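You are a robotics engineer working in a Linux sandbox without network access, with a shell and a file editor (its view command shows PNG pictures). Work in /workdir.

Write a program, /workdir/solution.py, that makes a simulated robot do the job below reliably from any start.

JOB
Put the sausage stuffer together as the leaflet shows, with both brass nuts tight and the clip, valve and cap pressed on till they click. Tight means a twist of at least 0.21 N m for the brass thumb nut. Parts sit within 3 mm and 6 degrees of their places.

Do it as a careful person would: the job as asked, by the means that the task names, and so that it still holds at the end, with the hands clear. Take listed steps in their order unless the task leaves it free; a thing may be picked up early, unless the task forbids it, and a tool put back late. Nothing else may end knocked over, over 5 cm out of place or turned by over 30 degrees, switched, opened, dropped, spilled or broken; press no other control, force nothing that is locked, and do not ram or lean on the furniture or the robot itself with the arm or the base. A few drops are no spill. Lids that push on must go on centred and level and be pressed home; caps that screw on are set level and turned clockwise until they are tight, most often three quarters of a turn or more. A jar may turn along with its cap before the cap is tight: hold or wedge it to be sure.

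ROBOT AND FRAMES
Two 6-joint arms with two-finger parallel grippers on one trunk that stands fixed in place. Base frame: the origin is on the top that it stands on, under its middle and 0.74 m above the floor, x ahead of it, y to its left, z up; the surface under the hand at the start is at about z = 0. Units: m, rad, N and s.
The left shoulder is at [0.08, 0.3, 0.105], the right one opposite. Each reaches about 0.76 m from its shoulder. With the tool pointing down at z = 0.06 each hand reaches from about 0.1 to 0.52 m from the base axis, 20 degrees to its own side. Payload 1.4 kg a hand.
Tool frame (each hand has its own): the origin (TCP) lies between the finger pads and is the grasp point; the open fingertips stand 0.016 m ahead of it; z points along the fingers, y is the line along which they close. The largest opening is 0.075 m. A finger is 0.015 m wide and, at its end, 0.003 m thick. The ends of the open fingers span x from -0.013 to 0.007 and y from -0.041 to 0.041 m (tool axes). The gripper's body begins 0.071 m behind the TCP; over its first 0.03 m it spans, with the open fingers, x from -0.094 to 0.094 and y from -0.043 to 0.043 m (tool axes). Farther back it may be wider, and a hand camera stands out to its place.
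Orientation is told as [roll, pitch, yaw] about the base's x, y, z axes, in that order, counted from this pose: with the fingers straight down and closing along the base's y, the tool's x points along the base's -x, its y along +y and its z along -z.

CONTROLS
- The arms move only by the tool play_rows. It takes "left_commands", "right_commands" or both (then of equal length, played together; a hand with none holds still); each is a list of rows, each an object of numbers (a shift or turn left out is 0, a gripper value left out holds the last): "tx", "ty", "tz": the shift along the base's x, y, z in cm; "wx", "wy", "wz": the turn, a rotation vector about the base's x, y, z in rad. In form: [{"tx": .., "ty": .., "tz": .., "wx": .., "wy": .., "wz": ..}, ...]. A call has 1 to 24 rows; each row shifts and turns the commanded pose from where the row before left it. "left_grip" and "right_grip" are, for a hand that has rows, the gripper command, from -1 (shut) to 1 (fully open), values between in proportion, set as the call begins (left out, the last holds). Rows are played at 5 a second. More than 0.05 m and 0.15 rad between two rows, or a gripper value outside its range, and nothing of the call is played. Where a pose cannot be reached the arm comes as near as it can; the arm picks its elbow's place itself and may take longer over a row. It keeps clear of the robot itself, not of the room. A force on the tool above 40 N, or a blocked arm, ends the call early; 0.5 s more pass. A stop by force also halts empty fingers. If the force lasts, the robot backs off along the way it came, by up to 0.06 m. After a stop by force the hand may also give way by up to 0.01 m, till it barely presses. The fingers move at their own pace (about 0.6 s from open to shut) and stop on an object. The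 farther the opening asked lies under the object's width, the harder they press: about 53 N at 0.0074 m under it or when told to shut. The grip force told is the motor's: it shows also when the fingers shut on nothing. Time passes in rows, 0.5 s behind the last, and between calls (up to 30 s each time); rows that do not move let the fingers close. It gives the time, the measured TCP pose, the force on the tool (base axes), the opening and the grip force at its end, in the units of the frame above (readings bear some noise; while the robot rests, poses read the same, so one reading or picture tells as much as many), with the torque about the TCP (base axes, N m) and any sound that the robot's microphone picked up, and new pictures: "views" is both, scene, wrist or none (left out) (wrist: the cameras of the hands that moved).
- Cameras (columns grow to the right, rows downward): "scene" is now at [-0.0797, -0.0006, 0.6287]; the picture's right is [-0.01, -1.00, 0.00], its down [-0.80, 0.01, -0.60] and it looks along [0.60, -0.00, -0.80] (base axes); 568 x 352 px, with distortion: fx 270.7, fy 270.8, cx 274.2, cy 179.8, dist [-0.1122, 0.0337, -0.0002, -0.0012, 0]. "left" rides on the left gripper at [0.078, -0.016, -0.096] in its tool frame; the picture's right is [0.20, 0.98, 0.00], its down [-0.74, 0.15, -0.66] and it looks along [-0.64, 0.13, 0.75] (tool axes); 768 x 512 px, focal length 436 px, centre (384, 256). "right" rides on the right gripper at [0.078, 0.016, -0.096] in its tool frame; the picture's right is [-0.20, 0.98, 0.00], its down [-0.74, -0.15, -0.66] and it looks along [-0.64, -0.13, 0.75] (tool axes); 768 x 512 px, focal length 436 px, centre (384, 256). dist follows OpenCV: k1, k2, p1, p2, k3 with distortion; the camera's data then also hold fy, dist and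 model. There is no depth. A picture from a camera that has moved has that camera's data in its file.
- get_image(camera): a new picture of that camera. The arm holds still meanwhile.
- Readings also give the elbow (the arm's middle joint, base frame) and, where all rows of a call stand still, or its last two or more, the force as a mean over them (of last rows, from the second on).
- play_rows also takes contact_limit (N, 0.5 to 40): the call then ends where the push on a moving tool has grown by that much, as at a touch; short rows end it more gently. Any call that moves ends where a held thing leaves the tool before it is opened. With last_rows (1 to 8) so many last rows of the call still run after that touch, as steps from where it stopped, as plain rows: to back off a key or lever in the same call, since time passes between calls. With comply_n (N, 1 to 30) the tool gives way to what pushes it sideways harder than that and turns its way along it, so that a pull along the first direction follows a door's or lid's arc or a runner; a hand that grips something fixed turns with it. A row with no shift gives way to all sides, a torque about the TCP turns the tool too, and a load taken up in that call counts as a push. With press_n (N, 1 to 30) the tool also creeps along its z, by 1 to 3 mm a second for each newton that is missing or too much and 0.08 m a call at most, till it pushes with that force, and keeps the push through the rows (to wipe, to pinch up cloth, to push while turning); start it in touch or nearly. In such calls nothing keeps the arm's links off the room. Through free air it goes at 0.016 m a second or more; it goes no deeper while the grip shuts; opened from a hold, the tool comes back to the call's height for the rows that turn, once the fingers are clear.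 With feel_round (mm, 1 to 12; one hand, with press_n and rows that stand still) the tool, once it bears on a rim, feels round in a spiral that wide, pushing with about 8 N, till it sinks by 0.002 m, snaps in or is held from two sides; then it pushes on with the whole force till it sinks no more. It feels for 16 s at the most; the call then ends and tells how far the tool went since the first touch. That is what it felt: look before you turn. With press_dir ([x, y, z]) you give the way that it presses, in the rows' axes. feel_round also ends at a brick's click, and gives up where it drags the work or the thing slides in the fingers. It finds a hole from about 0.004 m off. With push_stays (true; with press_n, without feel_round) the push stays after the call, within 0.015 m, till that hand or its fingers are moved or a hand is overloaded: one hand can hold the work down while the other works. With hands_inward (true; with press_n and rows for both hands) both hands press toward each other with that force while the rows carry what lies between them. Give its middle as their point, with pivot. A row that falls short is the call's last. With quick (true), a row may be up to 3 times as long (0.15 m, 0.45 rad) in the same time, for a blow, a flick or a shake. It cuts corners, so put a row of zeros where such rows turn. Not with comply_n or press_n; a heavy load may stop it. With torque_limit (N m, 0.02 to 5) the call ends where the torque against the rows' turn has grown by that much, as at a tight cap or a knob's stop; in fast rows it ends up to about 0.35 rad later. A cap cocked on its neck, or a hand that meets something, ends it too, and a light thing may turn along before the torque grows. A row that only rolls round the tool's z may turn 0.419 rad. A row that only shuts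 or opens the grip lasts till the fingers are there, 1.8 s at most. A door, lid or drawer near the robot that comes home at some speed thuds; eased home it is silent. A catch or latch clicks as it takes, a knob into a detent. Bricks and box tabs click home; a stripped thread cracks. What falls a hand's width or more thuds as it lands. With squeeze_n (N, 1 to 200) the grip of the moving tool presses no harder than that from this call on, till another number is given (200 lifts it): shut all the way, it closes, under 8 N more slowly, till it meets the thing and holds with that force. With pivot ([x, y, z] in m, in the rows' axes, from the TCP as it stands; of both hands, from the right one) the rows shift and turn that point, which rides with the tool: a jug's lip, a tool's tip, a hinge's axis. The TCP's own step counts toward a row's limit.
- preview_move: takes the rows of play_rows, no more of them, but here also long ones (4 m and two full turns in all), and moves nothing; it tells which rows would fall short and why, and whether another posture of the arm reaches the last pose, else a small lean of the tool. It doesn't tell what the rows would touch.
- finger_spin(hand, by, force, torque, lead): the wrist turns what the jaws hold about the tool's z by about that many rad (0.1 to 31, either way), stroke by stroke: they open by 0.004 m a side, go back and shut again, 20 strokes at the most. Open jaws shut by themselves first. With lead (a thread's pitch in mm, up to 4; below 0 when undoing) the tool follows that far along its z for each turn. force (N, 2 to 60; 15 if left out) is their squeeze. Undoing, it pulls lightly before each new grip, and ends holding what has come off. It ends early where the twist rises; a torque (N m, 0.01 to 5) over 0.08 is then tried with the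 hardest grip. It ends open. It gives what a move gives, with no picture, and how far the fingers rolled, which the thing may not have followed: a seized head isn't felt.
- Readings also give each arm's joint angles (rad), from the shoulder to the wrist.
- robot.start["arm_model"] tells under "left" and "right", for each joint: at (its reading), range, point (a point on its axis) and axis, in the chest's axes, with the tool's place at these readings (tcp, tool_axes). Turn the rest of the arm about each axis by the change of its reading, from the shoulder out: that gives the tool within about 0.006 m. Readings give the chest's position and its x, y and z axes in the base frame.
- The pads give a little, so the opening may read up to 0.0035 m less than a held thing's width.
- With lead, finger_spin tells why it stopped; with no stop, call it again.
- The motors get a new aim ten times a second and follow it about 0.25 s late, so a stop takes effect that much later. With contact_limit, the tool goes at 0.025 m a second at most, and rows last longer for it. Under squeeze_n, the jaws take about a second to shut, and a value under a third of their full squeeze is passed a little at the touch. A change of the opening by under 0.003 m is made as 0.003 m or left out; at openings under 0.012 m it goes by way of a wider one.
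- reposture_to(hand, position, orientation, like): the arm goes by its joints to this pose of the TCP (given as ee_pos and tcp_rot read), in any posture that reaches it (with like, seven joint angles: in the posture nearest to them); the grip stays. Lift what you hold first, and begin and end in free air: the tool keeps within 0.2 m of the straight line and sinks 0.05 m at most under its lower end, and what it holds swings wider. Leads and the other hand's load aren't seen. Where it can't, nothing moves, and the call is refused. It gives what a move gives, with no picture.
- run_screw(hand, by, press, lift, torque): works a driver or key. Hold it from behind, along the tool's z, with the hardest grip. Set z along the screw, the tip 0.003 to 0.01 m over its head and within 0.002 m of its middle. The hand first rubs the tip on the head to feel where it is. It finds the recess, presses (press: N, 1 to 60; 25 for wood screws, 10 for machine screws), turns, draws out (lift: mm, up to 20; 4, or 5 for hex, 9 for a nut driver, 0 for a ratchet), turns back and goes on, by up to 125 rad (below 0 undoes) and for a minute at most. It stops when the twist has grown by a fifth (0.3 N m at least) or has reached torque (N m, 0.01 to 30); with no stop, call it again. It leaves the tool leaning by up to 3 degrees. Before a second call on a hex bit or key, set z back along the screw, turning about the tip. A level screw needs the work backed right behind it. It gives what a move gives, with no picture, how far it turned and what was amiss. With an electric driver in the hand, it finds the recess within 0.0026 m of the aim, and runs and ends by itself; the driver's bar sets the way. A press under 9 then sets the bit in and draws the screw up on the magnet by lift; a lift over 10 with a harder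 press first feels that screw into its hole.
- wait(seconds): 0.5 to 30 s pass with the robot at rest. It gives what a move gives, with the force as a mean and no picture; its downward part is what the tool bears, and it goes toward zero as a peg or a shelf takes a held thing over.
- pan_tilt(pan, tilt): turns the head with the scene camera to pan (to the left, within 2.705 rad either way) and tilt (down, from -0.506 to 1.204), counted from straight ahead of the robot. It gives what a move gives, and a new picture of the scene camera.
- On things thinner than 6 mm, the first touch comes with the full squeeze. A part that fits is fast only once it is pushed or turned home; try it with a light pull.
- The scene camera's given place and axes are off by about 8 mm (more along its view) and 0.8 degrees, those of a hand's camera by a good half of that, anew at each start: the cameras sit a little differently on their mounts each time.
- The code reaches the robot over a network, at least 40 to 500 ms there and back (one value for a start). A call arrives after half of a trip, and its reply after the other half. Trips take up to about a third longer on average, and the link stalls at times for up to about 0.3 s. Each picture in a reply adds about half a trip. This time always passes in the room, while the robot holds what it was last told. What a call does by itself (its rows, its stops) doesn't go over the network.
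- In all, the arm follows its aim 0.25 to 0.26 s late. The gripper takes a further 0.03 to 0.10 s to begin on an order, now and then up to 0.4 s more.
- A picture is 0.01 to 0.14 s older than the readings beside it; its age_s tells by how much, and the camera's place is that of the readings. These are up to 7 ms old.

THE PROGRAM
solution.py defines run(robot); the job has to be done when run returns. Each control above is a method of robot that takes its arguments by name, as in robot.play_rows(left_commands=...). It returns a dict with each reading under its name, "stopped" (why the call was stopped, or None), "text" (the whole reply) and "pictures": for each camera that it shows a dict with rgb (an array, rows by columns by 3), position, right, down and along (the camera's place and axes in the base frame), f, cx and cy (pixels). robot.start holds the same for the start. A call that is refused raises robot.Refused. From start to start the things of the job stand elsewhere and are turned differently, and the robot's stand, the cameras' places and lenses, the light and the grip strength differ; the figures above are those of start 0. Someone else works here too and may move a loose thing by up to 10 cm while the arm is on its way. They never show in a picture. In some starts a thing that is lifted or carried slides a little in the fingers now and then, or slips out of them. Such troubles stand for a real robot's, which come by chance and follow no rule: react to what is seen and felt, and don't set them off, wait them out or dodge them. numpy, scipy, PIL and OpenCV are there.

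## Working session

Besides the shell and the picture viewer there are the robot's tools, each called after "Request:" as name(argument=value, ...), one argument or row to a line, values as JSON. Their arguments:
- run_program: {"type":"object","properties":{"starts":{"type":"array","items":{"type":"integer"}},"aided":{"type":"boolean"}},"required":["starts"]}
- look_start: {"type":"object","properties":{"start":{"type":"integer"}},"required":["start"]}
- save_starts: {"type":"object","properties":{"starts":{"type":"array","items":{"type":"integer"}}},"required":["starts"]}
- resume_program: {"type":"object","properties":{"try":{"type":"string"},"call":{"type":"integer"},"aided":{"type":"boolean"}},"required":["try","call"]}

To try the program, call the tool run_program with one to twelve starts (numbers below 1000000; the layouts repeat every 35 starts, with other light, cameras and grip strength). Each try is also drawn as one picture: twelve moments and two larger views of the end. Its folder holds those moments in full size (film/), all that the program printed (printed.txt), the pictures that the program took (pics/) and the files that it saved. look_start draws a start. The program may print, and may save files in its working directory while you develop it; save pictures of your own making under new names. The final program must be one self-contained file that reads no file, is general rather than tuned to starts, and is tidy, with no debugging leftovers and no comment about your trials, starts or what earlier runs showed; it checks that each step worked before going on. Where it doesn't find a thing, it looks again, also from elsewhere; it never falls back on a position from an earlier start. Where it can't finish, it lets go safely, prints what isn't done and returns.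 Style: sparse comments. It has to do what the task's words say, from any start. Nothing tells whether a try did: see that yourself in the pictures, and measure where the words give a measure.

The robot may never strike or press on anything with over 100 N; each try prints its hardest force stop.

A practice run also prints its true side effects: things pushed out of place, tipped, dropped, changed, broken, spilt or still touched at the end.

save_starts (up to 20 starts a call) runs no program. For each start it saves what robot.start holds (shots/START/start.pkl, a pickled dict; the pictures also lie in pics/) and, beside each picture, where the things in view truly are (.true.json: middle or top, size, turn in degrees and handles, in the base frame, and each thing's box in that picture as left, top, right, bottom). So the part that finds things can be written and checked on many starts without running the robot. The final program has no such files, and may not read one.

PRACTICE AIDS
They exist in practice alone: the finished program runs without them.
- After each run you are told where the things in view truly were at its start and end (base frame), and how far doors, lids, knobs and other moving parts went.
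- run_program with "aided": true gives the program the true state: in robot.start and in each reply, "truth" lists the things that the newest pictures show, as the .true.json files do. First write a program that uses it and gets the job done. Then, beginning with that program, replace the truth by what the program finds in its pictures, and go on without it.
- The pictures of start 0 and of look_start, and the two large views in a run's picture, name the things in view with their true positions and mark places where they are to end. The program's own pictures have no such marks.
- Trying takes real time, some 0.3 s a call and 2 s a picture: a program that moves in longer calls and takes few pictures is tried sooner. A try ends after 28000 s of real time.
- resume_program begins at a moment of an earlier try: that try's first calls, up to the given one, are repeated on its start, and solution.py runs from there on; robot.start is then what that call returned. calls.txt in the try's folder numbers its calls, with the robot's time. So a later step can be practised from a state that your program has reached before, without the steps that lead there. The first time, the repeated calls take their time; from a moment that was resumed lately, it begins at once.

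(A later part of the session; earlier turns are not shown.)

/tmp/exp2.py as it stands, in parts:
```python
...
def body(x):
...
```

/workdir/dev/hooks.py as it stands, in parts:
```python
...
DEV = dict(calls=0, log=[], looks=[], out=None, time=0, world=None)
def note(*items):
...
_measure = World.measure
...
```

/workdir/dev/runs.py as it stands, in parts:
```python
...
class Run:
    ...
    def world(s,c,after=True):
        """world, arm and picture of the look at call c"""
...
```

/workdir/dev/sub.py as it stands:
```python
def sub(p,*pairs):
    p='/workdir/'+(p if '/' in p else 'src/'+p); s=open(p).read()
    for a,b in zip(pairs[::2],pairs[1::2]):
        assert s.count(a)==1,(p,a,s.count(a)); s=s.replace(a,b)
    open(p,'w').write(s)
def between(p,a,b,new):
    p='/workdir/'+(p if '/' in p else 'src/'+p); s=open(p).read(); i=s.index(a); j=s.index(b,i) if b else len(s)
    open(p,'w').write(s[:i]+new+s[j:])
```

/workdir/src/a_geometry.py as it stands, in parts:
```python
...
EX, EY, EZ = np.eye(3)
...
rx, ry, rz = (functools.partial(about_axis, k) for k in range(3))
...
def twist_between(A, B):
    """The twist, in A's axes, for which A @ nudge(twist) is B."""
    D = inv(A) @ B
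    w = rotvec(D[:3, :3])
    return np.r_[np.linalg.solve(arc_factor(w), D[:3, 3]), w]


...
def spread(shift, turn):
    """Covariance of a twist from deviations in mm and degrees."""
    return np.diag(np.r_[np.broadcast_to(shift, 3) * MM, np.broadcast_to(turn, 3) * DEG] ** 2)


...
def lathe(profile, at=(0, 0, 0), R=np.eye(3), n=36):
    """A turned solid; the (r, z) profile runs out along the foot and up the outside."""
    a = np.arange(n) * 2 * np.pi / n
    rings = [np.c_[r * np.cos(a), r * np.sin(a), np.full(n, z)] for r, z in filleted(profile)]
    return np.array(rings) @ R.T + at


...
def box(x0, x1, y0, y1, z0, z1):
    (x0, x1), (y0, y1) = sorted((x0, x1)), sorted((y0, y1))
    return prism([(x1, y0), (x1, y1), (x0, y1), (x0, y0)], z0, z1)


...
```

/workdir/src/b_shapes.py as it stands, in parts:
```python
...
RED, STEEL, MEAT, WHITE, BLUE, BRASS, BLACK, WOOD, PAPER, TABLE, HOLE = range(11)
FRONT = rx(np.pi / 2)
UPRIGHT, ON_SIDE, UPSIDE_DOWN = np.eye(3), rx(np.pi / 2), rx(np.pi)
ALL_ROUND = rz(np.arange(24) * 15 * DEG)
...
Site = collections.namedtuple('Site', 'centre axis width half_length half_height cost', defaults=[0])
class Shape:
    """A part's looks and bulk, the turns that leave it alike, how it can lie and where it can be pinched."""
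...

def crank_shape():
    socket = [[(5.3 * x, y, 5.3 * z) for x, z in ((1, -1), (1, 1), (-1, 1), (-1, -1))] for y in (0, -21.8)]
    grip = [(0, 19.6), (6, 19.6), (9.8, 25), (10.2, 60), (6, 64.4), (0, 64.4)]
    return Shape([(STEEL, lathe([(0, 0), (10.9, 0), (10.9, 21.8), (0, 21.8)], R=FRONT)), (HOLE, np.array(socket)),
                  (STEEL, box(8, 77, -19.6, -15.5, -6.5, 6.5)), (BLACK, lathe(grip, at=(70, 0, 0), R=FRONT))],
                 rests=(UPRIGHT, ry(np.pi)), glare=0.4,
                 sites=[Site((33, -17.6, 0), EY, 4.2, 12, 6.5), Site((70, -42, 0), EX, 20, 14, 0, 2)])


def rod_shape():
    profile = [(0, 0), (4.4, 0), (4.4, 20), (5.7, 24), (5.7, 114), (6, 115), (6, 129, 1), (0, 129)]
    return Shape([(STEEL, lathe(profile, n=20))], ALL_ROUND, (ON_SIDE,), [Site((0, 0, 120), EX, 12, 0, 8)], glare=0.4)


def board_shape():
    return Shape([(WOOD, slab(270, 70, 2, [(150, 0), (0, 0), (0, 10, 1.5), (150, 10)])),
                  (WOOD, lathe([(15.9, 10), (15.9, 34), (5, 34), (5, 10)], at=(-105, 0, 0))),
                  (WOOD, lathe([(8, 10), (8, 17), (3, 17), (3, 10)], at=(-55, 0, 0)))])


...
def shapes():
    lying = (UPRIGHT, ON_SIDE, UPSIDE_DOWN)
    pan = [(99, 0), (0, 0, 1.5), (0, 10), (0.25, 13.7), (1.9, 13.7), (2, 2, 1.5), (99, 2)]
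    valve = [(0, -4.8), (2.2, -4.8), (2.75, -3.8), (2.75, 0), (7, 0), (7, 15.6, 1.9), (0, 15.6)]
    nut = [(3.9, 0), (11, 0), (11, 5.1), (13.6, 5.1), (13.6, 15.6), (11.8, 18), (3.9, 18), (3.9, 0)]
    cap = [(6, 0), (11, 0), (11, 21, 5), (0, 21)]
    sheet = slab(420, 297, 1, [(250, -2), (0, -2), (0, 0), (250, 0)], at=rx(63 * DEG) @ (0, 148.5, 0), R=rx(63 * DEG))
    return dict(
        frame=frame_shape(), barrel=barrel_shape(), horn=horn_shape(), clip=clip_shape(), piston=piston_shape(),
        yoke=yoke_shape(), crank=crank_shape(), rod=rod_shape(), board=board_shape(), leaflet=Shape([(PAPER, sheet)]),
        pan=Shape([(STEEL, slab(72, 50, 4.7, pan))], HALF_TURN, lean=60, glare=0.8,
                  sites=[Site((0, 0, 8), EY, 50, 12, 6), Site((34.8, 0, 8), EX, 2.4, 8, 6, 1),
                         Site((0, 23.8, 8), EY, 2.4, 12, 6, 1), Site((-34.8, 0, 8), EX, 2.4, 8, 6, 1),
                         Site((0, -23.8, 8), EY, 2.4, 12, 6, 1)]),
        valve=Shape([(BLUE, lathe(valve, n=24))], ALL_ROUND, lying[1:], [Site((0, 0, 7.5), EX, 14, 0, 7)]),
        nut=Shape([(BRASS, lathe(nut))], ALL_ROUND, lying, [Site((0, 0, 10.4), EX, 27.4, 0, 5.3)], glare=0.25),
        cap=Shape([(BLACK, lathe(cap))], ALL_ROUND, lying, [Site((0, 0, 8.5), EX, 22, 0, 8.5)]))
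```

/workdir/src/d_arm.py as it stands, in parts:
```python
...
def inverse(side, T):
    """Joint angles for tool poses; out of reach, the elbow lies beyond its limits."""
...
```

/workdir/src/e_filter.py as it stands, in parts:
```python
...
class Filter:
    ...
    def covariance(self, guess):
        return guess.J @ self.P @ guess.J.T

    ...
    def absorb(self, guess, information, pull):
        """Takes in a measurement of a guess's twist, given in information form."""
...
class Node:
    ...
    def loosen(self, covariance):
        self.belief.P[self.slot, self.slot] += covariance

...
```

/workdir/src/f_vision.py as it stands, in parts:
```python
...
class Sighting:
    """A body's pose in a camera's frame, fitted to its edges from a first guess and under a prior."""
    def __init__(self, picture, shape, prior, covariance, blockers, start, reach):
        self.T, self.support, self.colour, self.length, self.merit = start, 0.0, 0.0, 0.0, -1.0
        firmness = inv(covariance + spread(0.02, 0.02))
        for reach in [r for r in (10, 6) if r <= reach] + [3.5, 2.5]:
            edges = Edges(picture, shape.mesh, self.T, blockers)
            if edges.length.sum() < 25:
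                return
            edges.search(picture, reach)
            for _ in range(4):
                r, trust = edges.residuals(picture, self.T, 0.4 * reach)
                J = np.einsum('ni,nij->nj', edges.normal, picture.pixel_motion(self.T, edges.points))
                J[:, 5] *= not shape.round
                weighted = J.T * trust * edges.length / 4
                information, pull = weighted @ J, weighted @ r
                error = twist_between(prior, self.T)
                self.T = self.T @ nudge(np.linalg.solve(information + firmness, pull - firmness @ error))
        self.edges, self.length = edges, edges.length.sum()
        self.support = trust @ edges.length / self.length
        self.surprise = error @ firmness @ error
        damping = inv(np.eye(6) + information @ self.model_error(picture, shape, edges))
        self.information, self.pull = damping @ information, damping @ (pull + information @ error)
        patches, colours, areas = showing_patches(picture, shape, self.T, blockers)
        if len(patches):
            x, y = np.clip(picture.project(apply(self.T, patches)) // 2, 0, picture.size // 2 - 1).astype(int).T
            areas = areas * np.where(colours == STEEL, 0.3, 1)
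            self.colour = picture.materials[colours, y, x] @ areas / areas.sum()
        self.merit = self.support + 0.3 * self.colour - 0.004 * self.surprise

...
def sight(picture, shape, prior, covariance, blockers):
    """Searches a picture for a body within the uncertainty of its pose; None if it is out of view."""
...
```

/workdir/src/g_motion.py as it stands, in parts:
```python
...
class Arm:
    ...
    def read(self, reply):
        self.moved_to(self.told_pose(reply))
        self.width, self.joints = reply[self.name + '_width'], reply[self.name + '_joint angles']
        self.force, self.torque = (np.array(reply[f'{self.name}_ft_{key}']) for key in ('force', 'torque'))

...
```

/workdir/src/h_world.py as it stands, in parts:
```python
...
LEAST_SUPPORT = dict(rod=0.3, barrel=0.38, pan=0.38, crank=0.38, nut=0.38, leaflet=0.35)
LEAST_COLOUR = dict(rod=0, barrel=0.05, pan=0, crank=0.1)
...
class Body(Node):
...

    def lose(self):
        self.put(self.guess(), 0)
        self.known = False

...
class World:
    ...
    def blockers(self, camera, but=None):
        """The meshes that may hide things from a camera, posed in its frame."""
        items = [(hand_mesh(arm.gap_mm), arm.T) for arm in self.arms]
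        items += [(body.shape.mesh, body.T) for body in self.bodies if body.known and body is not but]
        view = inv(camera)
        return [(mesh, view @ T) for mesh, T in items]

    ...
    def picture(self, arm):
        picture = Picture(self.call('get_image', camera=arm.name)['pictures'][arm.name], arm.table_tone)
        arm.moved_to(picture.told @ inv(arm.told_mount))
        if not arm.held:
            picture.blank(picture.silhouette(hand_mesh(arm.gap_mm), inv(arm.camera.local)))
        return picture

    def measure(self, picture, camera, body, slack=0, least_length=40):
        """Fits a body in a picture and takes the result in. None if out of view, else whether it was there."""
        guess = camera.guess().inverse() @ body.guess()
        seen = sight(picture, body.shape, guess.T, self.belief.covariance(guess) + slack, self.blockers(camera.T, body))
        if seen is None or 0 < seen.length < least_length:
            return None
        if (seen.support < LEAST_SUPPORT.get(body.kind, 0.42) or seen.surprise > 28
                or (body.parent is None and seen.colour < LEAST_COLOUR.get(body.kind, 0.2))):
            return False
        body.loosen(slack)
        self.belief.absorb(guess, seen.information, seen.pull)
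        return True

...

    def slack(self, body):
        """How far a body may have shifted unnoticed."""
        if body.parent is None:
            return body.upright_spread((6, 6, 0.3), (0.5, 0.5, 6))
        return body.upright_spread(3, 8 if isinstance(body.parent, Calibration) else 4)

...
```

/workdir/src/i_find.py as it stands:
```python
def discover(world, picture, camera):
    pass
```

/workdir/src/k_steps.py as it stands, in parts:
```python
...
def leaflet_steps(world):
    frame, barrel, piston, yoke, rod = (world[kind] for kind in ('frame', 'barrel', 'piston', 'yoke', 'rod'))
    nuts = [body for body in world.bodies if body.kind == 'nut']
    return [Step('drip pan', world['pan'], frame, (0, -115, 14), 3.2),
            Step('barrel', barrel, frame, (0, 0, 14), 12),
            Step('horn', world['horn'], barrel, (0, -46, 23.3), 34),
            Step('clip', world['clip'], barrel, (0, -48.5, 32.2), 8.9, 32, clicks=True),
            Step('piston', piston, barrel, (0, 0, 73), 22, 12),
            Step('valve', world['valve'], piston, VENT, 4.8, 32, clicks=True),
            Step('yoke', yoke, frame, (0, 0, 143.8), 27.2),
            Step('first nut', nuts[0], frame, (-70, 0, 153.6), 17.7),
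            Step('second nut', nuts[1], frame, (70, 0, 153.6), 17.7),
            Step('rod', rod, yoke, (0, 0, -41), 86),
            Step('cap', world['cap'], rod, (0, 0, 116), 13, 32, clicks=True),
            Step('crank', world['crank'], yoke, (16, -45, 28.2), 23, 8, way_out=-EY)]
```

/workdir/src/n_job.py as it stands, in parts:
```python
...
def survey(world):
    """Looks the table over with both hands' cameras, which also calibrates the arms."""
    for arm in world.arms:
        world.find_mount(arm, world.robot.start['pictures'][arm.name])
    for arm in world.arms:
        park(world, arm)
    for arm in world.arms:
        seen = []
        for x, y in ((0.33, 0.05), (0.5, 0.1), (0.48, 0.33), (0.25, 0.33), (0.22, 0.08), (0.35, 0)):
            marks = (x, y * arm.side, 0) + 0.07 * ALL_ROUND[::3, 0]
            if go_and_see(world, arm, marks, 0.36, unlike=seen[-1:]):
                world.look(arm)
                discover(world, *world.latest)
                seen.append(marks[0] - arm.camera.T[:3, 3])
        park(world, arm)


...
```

```bash
cd /workdir && cat dev/hooks.py dev/truth.py dev/runs.py dev/lib.py dev/sub.py dev/o.py dev/l.sh dev/tab.py
```

```text
# ================================================================ dev hooks
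import pickle, resource, time, traceback, base64, zlib, io
np.set_printoptions(linewidth=220, suppress=True, precision=2)
DEV = dict(calls=0, log=[], looks=[], out=None, time=0, world=None)


def note(*items):
    text = []
    for x in items:
        if isinstance(x, np.ndarray) and x.shape == (6,):
            x = '[%.1f %.1f %.1f | %.1f %.1f %.1f]' % (*x[:3] / MM, *x[3:] / DEG)
        elif isinstance(x, (float, np.floating)):
            x = '%.2f' % x
        text.append(str(x))
    if DEV['out']:
        DEV['out'].write('#%d %.0fs %s\n' % (DEV['calls'], DEV['time'], ' '.join(text)))
        DEV['out'].flush()


class Recorder:
    def __init__(self, robot):
        self.robot, self.start, self.Refused = robot, robot.start, robot.Refused
        if CONFIG.get('state'):
            left, right = robot.get_image(camera='left'), robot.get_image(camera='right')
            self.start = dict(robot.start, pictures={**left['pictures'], **right['pictures']})
        self.keep('start', {}, self.start)

    def keep(self, name, kw, reply):
        slim = dict(reply)
        slim['pictures'] = {k: {a: b for a, b in v.items() if a != 'rgb'} for k, v in reply.get('pictures', {}).items()}
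        DEV['log'].append((DEV['calls'], name, kw, slim))
        DEV['time'], DEV['reply'] = reply.get('time_s', DEV['time']), reply

    def __getattr__(self, name):
        def call(**kw):
            reply = getattr(self.robot, name)(**kw)
            DEV['calls'] += 1
            self.keep(name, kw, reply)
            odd = [t for t in reply["text"].splitlines() if not t.startswith(("stops so far", 'left_', 'right_', 'left joi', 'right joi', 'time_s', 'chest', 'head', 'every row', 'stops so far'))]
            if odd and name != 'get_image':
                note('   reply:', re.sub('; the commanded pose now[^/]*', '', ' / '.join(odd))[:300])
            return reply
        return call


def snapshot(world):
    state = dict(P=world.belief.P, calls=DEV['calls'], relief=world.relief, head=world.head.local, arms=[], bodies=[])
    owners = [a.calibration for a in world.arms] + world.bodies
    for a in world.arms:
        state['arms'].append((a.calibration.values, a.calibration.q, a.calibration.slack, a.camera.local, a.aim, a.bias,
                              a.table_tone, a.doubt, world.bodies.index(a.held) if a.held else None,
                              getattr(a, 'grasped', None)))
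    for b in world.bodies:
        state['bodies'].append((b.local, owners.index(b.parent) if b.parent else None, b.known, b.fitted))
    return pickle.loads(pickle.dumps(state))


def checkpoint(world, name):
    pickle.dump(snapshot(world), open('state_%04d_%s.pkl' % (DEV['calls'], name.replace(' ', '_')), 'wb'))


_look = World.look
world_relief = lambda w: w.relief


def _logged_look(self, arm, *focus):
    before = snapshot(self)
    found = _look(self, arm, *focus)
    before['P'], before['relief'] = before['P'].astype(np.float32), world_relief(self)
    DEV['looks'].append((DEV['calls'], arm.name, [self.bodies.index(b) for b in focus], before,
                         dict(snapshot(self), P=None, relief=before['relief']), [a.width for a in self.arms]))
    return found


World.look = _logged_look


def restore(world, state):
    owners = [a.calibration for a in world.arms] + world.bodies
    world.belief.P, world.relief, world.head.local, DEV['calls'] = state['P'], state.get('relief', world.relief), state['head'], state['calls']
    for a, s in zip(world.arms, state['arms']):
        (a.calibration.values, a.calibration.q, a.calibration.slack, a.camera.local, a.aim, a.bias, a.table_tone,
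         a.doubt, held, a.grasped) = s
        a.calibration.cached = None
        a.held = None if held is None else world.bodies[held]
    for b, (b.local, parent, b.known, b.fitted) in zip(world.bodies, state['bodies']):
        b.parent = None if parent is None else owners[parent]


_measure = World.measure


def _logged_measure(self, picture, camera, body, slack=0, least_length=40):
    global sight
    keep, plain = [], sight
    sight = lambda *a: keep.append(plain(*a)) or keep[-1]
    before = body.T
    try:
        there = _measure(self, picture, camera, body, slack, least_length)
    finally:
        sight = plain
    s = keep[-1]
    if s is not None and s.length and there is not None and (least_length <= 40 or not there):
        note('      saw' if there else '      MISSED', body.kind, 'sup %.2f col %.2f len %d sur %.1f' % (
            s.support, s.colour, s.length, s.surprise), twist_between(before, body.T) if there else '')
    return there


World.measure = _logged_measure


def discover_by_truth(world, picture, camera):
    things = DEV['reply']['truth']
    for t in things['things'] if isinstance(things, dict) else things:
        if t['name'] not in TN:
            continue
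        kind, poses = truth_poses(t)
        if any(b.known and b.kind == kind and (kind != 'nut' or norm(b.middle - t['centre']) < 0.02) for b in world.bodies):
            continue
        body = next((b for b in world.bodies if b.kind == kind and not b.known), None)
        if body is None:
            continue
        best = None
        for T in poses if len(poses) > 1 else []:
            body.set_down(T, (1.5, 1.5, 0.5), (0.5, 0.5, 12))
            g = camera.guess().inverse() @ body.guess()
            s = sight(picture, body.shape, g.T, world.belief.covariance(g), world.blockers(camera.T, body))
            if s and s.support > 0.4 and (best is None or s.merit > best[0]):
                best = s.merit, T
        body.known = False
        if best or len(poses) == 1:
            body.set_down(best[1] if best else poses[0], (2, 2, 0.4), (0.4, 0.4, 10 if best else 2))
            world.measure(picture, camera, body)


_do_step, _run, _survey = do_step, run, survey


def do_step(world, step):
    if step.body.fitted:
        return
    checkpoint(world, step.name)
    if step.name == CONFIG.get('stop'):
        raise KeyboardInterrupt
    note('=====', step.name)
    _do_step(world, step)


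def survey(world):
    DEV['world'] = world
    if CONFIG.get('state'):
        restore(world, pickle.loads(zlib.decompress(base64.b64decode(CONFIG['state']))))
        DEV['calls'] += 2
    else:
        _survey(world)
        for b in world.bodies:
            note('found', b.kind, b.known, b.middle / MM)
    for step in leaflet_steps(world):
        if step.name in CONFIG.get('skip', ()):
            step.body.fitted = True


if CONFIG.get('truth'):
    discover = discover_by_truth


def run(robot):
    DEV['out'] = open('log.txt', 'w')
    t0 = time.time()
    try:
        _run(Recorder(robot))
    except KeyboardInterrupt:
        pass
    except Exception:
        note(traceback.format_exc())
        print(traceback.format_exc().splitlines()[-1])
    print('calls', DEV['calls'], 'robot %.0fs real %.0fs cpu %.0fs' % (DEV['time'], time.time() - t0, time.process_time()),
          'MB', resource.getrusage(0).ru_maxrss >> 10)
    checkpoint(DEV['world'], 'end')
    pickle.dump(DEV['log'], open('log.pkl', 'wb'))
    pickle.dump(DEV['looks'], open('looks.pkl', 'wb'))
TN={'stuffer frame':'frame','parts board':'board','filled barrel':'barrel','drip pan':'pan','stuffing horn':'horn','horn clip':'clip','piston':'piston','air valve':'valve','gear yoke':'yoke','crank':'crank','rod cap':'cap','brass thumb nut':'nut','toothed rod':'rod','leaflet':'leaflet'}
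def truth_poses(t):
    n=TN[t['name']]; s=shapes()[n]; tilt=t.get('tilt',0); R=rz(t['yaw']*DEG)
    if n=='horn': Rs=[R@rx(7.2*DEG)]
    elif n=='leaflet': return n,[pose(np.array(t['centre'])*[1,1,0],R)@pose((0,-.0965,0))]
    elif tilt>150: Rs=[R@UPSIDE_DOWN]
    elif tilt>60: Rs=[R@rz(a)@ON_SIDE for a in np.arange(12)*np.pi/6]
    else: Rs=[R]
    return n,[pose(t['centre'],R)@pose(-s.mesh.centre) for R in Rs]
def show(pic,items,size=(400,300),gain=1.3,rot180=True,blockers=(),box=None):
    px=np.concatenate([Edges(pic,m,T,[b for b in list(items)+list(blockers) if b[0] is not m]).pixels for m,T in items]+[np.zeros((0,2))])
    if box is None and not len(px): box=(0,0,*pic.size)
    lo,hi=(px.min(0)-15,px.max(0)+15) if box is None else (np.array(box[:2]),np.array(box[2:]))
    c=(lo+hi)/2; w,h=size; s=min(w/(hi-lo)[0],h/(hi-lo)[1],5)
    im=crop(pic.rgb,c,w,h,s,rot=False,gain=gain).copy()
    for u in (px-c)*s+[w/2,h/2]: cv2.circle(im,tuple((u*16).astype(int)),12,(0,255,0),-1,cv2.LINE_AA,4)
    return im[::-1,::-1] if rot180 else im
def why(w,arm,T,opening,ignore=()):
    balls=np.r_[placed_balls(T,hand_balls(round(opening/MM))),link_balls(arm.side,inverse(arm.side,T))[2:]]
    d={'floor':(balls[:,2]-balls[:,3]).min()}
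    for b in w.bodies:
        if b.known and b not in ignore:
            g=b.shape.distance(apply(inv(b.T),balls[:,:3]))-balls[:,3]; d[b.kind+str(w.bodies.index(b))]=g.min()
    k=sorted(d,key=d.get)[:2]; return ' '.join('%s %.1f'%(n,d[n]/MM) for n in k)+' all %.1f'%(w.clearance(arm,T[None],opening,ignore=ignore)[0]/MM)
COL={RED:(190,50,40),STEEL:(170,170,175),MEAT:(200,110,100),WHITE:(240,240,240),BLUE:(50,90,220),BRASS:(200,160,40),BLACK:(60,60,60),WOOD:(210,170,110),PAPER:(230,230,230),HOLE:(20,20,20)}
def render(items,eye,at,size=(500,400),f=700):
    z=unit(np.subtract(at,eye)); x=unit(np.cross(z,EZ+1e-3*EX)); C=inv(pose(eye,np.c_[x,np.cross(z,x),z]))
    im=np.full((size[1],size[0],3),120,np.uint8); zb=np.full(size[::-1],9.)
    for m,T in items:
        M=C@T; q=apply(M,m.quads); n=m.normals@M[:3,:3].T
        for Q,N,c in zip(q,n,m.colours):
            if (Q[:,2]<.02).any() or N@Q[0]>=0: continue
            px=Q[:,:2]/Q[:,2:]*f+np.array(size)/2; lo=np.clip(np.floor(px.min(0)).astype(int),0,size); hi=np.clip(np.ceil(px.max(0)).astype(int)+1,0,size)
            if (hi<=lo).any(): continue
            mk=np.zeros((hi-lo)[::-1],np.uint8); cv2.fillConvexPoly(mk,((px-lo)*8).round().astype(np.int32),1,8,3)
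            yy,xx=np.nonzero(mk); yy+=lo[1]; xx+=lo[0]
            d=(N@Q[0])/np.minimum(N[0]*(xx-size[0]/2)/f+N[1]*(yy-size[1]/2)/f+N[2],-1e-6); k=d<zb[yy,xx]
            zb[yy[k],xx[k]]=d[k]; im[yy[k],xx[k]]=np.array(COL[c])*(.55+.45*abs(N@unit((.3,-.6,-.7))))
    return im
def scene(w): return [(b.shape.mesh,b.T) for b in w.bodies if b.known]
exec(open('/workdir/dev/lib.py').read())
_h=open('/workdir/dev/hooks.py').read(); DEV={}
exec(_h[_h.index('def restore'):_h.index('_measure = World')])
def rundir(n): return glob.glob('/workdir/runs/%s*'%n)[0]
class Run:
    class Refused(Exception): pass
    def __init__(s,n):
        s.d=rundir(n); s.log=pickle.load(open(s.d+'/log.pkl','rb')); s.k=0
        files=sorted(glob.glob(s.d+'/pics/*.png'),key=lambda f:int(os.path.basename(f).split('_')[0])); s.files={}
        by={}
        for f in files: by.setdefault(os.path.basename(f)[:-4].split('_')[1],[]).append((f,json.load(open(f[:-4]+'.json'))))
        for c,name,kw,r in s.log:
            for cam,p in r['pictures'].items():
                while by.get(cam):
                    f,j=by[cam].pop(0)
                    if abs(np.array(j['position'])-p['position']).max()<1e-6 and abs(np.array(j['along'])-p['along']).max()<1e-6: s.files[c,cam]=f; break
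        s.byc={c:(name,kw,r) for c,name,kw,r in s.log}
        s.start=s.reply(0)
        if not s.start['pictures']: s.start['pictures']=pickle.load(open('/workdir/shots/0/start.pkl','rb'))['pictures']
        if os.path.exists(s.d+'/looks.pkl'): s.looks={l[0]:l for l in pickle.load(open(s.d+'/looks.pkl','rb'))}
    def reply(s,c):
        r=dict(s.byc[c][2]); r['pictures']={cam:dict(p,rgb=cv2.imread(s.files[c,cam])[...,::-1]) for cam,p in r['pictures'].items()}; return r
    def __getattr__(s,name):
        if name not in ('play_rows','get_image','pan_tilt','wait'): raise AttributeError(name)
        def call(**kw):
            s.k+=1; assert s.log[s.k][1]==name,(s.k,name); return s.reply(s.log[s.k][0])
        return call
    def world(s,c,after=True):
        """world, arm and picture of the look at call c"""
        _,name,focus,st0,st1,widths=s.looks[c]; w=World(s)
        restore(w,pickle.loads(pickle.dumps(dict(st1 if after else st0,P=st0['P'].astype(float)))))
        for a,x in zip(w.arms,widths): a.width=x
        arm=w.arms[name=='right']; pic=Picture(s.reply(c)['pictures'][name],arm.table_tone)
        if not arm.held: pic.blank(pic.silhouette(hand_mesh(arm.gap_mm),inv(arm.camera.local)))
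        w.focus=[w.bodies[i] for i in focus]
        return w,arm,pic
    def overlay(s,c,kinds=None,size=(700,470),full=False,plain=False,gain=1.3):
        w,arm,pic=s.world(c); V=inv(arm.camera.T)
        bs=[b for b in w.bodies if b.known and (b.kind in kinds if kinds else full or b in w.focus)]
        items=[(b.shape.mesh,V@b.T) for b in bs]; bl=w.blockers(arm.camera.T)
        box=(0,0,*pic.size) if full else None
        if not full:
            px=Edges(pic,*items[0],[]).pixels if not kinds else np.concatenate([Edges(pic,m,T,[]).pixels for b,(m,T) in zip(bs,items) if b.kind==kinds[0]])
            if not kinds: px=Edges(pic,w.focus[0].shape.mesh,V@w.focus[0].T,[]).pixels
            box=(*(px.min(0)-25),*(px.max(0)+25)) if len(px) else None
        return show(pic,[] if plain else items,size,gain,False,bl,box)
def state(n,name='end',width=None):
    R=Run(n); w=World(R); restore(w,pickle.load(open(glob.glob(R.d+'/state_*%s.pkl'%name)[0],'rb')))
    c=int(os.path.basename(glob.glob(R.d+'/state_*%s.pkl'%name)[0]).split('_')[1])
    for k in range(c,-1,-1):
        if k in R.byc and 'left_width' in R.byc[k][2]: break
    for a in w.arms: a.width=R.byc[k][2][a.name+'_width']
    return R,w
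import sys,os,pickle,json,glob,time
os.environ.setdefault('OMP_NUM_THREADS','1'); os.environ.setdefault('OPENBLAS_NUM_THREADS','1')
for f in sorted(glob.glob('/workdir/src/*.py')): exec(compile(open(f).read(),f,'exec'))
sys.path.insert(0,'/workdir/dev')
from mont import *
np.set_printoptions(linewidth=200,suppress=True,precision=2)
exec(open('/workdir/dev/truth.py').read())
def note(*a): pass
def sub(p,*pairs):
    p='/workdir/'+(p if '/' in p else 'src/'+p); s=open(p).read()
    for a,b in zip(pairs[::2],pairs[1::2]):
        assert s.count(a)==1,(p,a,s.count(a)); s=s.replace(a,b)
    open(p,'w').write(s)
def between(p,a,b,new):
    p='/workdir/'+(p if '/' in p else 'src/'+p); s=open(p).read(); i=s.index(a); j=s.index(b,i) if b else len(s)
    open(p,'w').write(s[:i]+new+s[j:])
exec(open('/workdir/dev/runs.py').read())
R=Run(sys.argv[1]); ims=[]; lab=[]
for a in sys.argv[2:]:
    c,*k=a.split(':'); k=k[0].split(',') if k else None; plain=c.endswith('p'); full=c.endswith('f'); c=int(c.rstrip('pf'))
    ims.append(R.overlay(c,k,(640,430),full=full,plain=plain)); lab.append(a)
mont(ims,min(3,len(ims)) if len(ims)!=4 else 2,labels=lab)
#!/bin/bash
# l.sh RUN [from-pattern] [all]
f=$(ls -d /workdir/runs/$1*|head -1)/log.txt
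if [ -n "$3" ]; then cat $f; else grep -v "saw \|found \|^ *\^\|^ *~\|^    [a-zA-Z_]" $f; fi | sed -n "/${2:-.}/,\$p" | sed 's/File "solution.py", //' | cut -c1-170
import json,glob,os,collections
T={}
for i in range(35):
    if not os.path.exists(f'shots/{i}'): continue
    d={}
    for f in glob.glob(f'shots/{i}/pics/*.true.json'):
        for t in json.load(open(f))['things']:
            d[(t['name'],tuple(t['centre']))]=t
    T[i]=list(d.values())
names=['stuffer frame','parts board','filled barrel','drip pan','stuffing horn','horn clip','piston','air valve','gear yoke','crank','rod cap','brass thumb nut']
if __name__=='__main__':
  for n in names:
    print(n, set(tuple(t['size']) for i in T for t in T[i] if t['name']==n))
    print('  '+' | '.join(f"{i}:{int(t['centre'][0]*1000)},{int(t['centre'][1]*1000)},{int(t['centre'][2]*1000)},{int(t['yaw'])}"+(f",t{t['tilt']}" if t['tilt'] else '') for i in T for t in T[i] if t['name']==n))
  print(collections.Counter(t['name'] for i in T for t in T[i]))
```

```bash
cd /workdir && cat > /tmp/e1.py <<'EOF'
exec(open('/workdir/dev/sub.py').read())
between('b_shapes.py','def crank_shape','def board_shape','''def crank_shape():
    socket = [[(5.2 * x, y, 5.2 * z) for x, z in ((1, -1), (1, 1), (-1, 1), (-1, -1))] for y in (0, -22)]
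    grip = [(0, 19.8), (5.4, 19.8), (10.3, 27.2), (10.3, 60.6), (5.85, 65), (0, 65)]
    return Shape([(STEEL, lathe([(0, 0), (11, 0), (11, 22), (0, 22)], R=FRONT)), (HOLE, np.array(socket)),
                  (STEEL, box(8, 77.7, -19.8, -15.7, -6.4, 6.4)), (BLACK, lathe(grip, at=(70, 0, 0), R=FRONT))],
                 rests=(UPRIGHT, ry(np.pi)), glare=0.4,
                 sites=[Site((33, -17.7, 0), EY, 4.2, 12, 6.4), Site((70, -43, 0), EX, 20.6, 14, 0, 2)])


def rod_shape():
    profile = [(0, 0), (4.5, 0), (4.5, 21), (5.8, 24), (5.8, 115), (6, 116), (6, 129, 1), (0, 129)]
    return Shape([(STEEL, lathe(profile, n=20))], ALL_ROUND, (ON_SIDE,), [Site((0, 0, 120), EX, 12, 0, 8)], glare=0.4)


''')
sub('b_shapes.py','cap = [(6, 0), (11, 0), (11, 21, 5), (0, 21)]','cap = [(6, 0), (11, 0), (11, 21.1, 6.9), (0, 21.1)]')
sub('k_steps.py',"(0, 0, -41), 86)","(0, 0, -44.5), 89.5)","(0, 0, 116), 13, 32","(0, 0, 119), 10.5, 32","(16, -45, 28.2), 23, 8, way_out","(16, -43.9, 28.2), 24, way_out")
between('h_world.py','    def measure(self','    def slack(self','''    def sight(self, picture, camera, body, slack=0):
        guess = camera.guess().inverse() @ body.guess()
        return sight(picture, body.shape, guess.T, self.belief.covariance(guess) + slack, self.blockers(camera.T, body))

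    def measure(self, picture, camera, body, in_focus):
        """Fits a body in a picture and takes the result in. Gives whether it was seen."""
        seen, slack = self.sight(picture, camera, body), 0
        if seen is None or 0 < seen.length < (40 if in_focus else 120):
            return False
        there = body.shows_in(seen)
        if in_focus and not there:
            farther = self.sight(picture, camera, body, self.slack(body))
            if body.shows_in(farther) and (farther.support > seen.support + 0.08 or seen.surprise > 12):
                seen, slack, there = farther, self.slack(body), True
            else:
                there = body.shows_in(seen, 0.8)
        note('      saw' if there else '      MISSED', body.kind, seen, np.any(slack), in_focus)
        if there:
            body.loosen(slack)
            self.belief.absorb(camera.guess().inverse() @ body.guess(), seen.information, seen.pull)
        return there

    def look(self, arm, *focus):
        """Takes a picture, updates all that it shows and gives the bodies that were found."""
        self.latest = picture = self.picture(arm)
        for held in (a.held for a in self.arms if a.held):
            held.loosen(spread(0.2, 0.25))
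        return {body for body in self.bodies if body.known and self.measure(picture, arm.camera, body, body in focus)}

''')
sub('h_world.py','''    def lose(self):''','''    def shows_in(self, seen, share=1.0):
        return (seen.support >= share * LEAST_SUPPORT.get(self.kind, 0.42) and seen.surprise < 28 * share ** 4
                and (self.parent is not None or seen.colour >= LEAST_COLOUR.get(self.kind, 0.2)))

    def lose(self):''')
sub('f_vision.py','self.T, self.support, self.colour, self.length, self.merit = start, 0.0, 0.0, 0.0, -1.0','self.T, self.support, self.colour, self.length, self.surprise, self.merit = start, 0.0, 0.0, 0.0, 0.0, -1.0')
sub('n_job.py','discover(world, *world.latest)','discover(world, world.latest, arm.camera)')
between('dev/hooks.py','_measure = World.measure','def discover_by_truth','''_measure = World.measure
Sighting.__str__ = lambda s: 'sup %.2f col %.2f len %d sur %.1f' % (s.support, s.colour, s.length, s.surprise)


def _logged_measure(self, picture, camera, body, in_focus):
    before, DEV['held'] = body.T, []
    try:
        there = _measure(self, picture, camera, body, in_focus)
    finally:
        held, DEV['held'] = DEV['held'], None
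    for items in held:
        if items[-1] or not there:
            note(*items[:3], 'LOOSE' if items[3] else '', twist_between(before, body.T) if there else '')
    return there


World.measure = _logged_measure


''')
sub('dev/hooks.py','''def note(*items):
    text = []''','''def note(*items):
    if DEV.get('held') is not None:
        return DEV['held'].append(items)
    text = []''','world.measure(picture, camera, body)\n','world.measure(picture, camera, body, True)\n')
EOF
python3 /tmp/e1.py && ./build.py truth=1 setbacks=2 "state=runs/019_start12/state_0467_first_nut.pkl" && echo ok
```

```text
resume at call 467 runs/019_start12/state_0467_first_nut.pkl
ok
```

Request:
resume_program(
  try="019_start12",
  call=467,
  aided=true,
)

```text
start 12: the program ran to its end; ended at 1654 s after 409 calls; force stops 0; side effects: none; picture: runs/026_start12/film.png
truly, at the start (base frame, m): stuffer frame middle [0.345, 0.057, 0.086], turned -89.0 degrees; drip pan middle [0.388, 0.44, 0.007], turned -89.0 degrees; filled barrel middle [0.425, 0.221, 0.048], turned -92.0 degrees; stuffing horn middle [0.271, 0.289, 0.012], turned -89.0 degrees; piston middle [0.481, 0.39, 0.018], turned -8.0 degrees; gear yoke middle [0.286, -0.17, 0.023], turned -19.0 degrees; toothed rod middle [0.444, -0.099, 0.075], turned -83.0 degrees; crank middle [0.207, -0.305, 0.01], turned 164.0 degrees; horn clip middle [0.315, 0.374, 0.009], turned 25.0 degrees; air valve middle [0.377, -0.269, 0.007], turned -173.0 degrees; brass thumb nut middle [0.322, -0.311, 0.009], turned 77.0 degrees; brass thumb nut middle [0.451, -0.192, 0.019], turned -19.0 degrees; rod cap middle [0.491, -0.253, 0.021], turned 58.0 degrees; parts board middle [0.457, -0.203, 0.017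], turned -83.0 degrees; drying arm middle [0.398, -0.497, 0.019], turned -90.0 degrees; drying arm middle [0.438, -0.497, 0.019], turned -90.0 degrees
truly, at the end (base frame, m): stuffer frame middle [0.345, 0.057, 0.086], turned -89.0 degrees; drip pan middle [0.274, 0.056, 0.022], turned 90.0 degrees; filled barrel middle [0.383, 0.058, 0.063], turned -87.0 degrees; stuffing horn middle [0.302, 0.054, 0.037], turned -87.0 degrees; piston middle [0.389, 0.058, 0.106], turned -81.0 degrees; gear yoke middle [0.366, 0.057, 0.168], turned -88.0 degrees; toothed rod middle [0.39, 0.058, 0.165], turned -60.0 degrees; crank middle [0.302, -0.298, 0.01], turned 120.0 degrees; horn clip middle [0.342, 0.056, 0.056], turned 92.0 degrees; air valve middle [0.393, 0.034, 0.112], turned -179.0 degrees; brass thumb nut middle [0.388, 0.128, 0.164], turned 149.0 degrees; brass thumb nut middle [0.391, -0.012, 0.164], turned 19.0 degrees; rod cap middle [0.39, 0.058, 0.23], turned 46.0 degrees; drying arm middle [0.31, -0.461, 0.019], turned -103.0 degrees; drying arm middle [0.349, -0.472, 0.019], turned -105.0 degrees; parts board middle [0.458, -0.203, 0.017], turned -83.0 degrees
calls 876 robot 1654s real 1132s cpu 46s MB 275
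```

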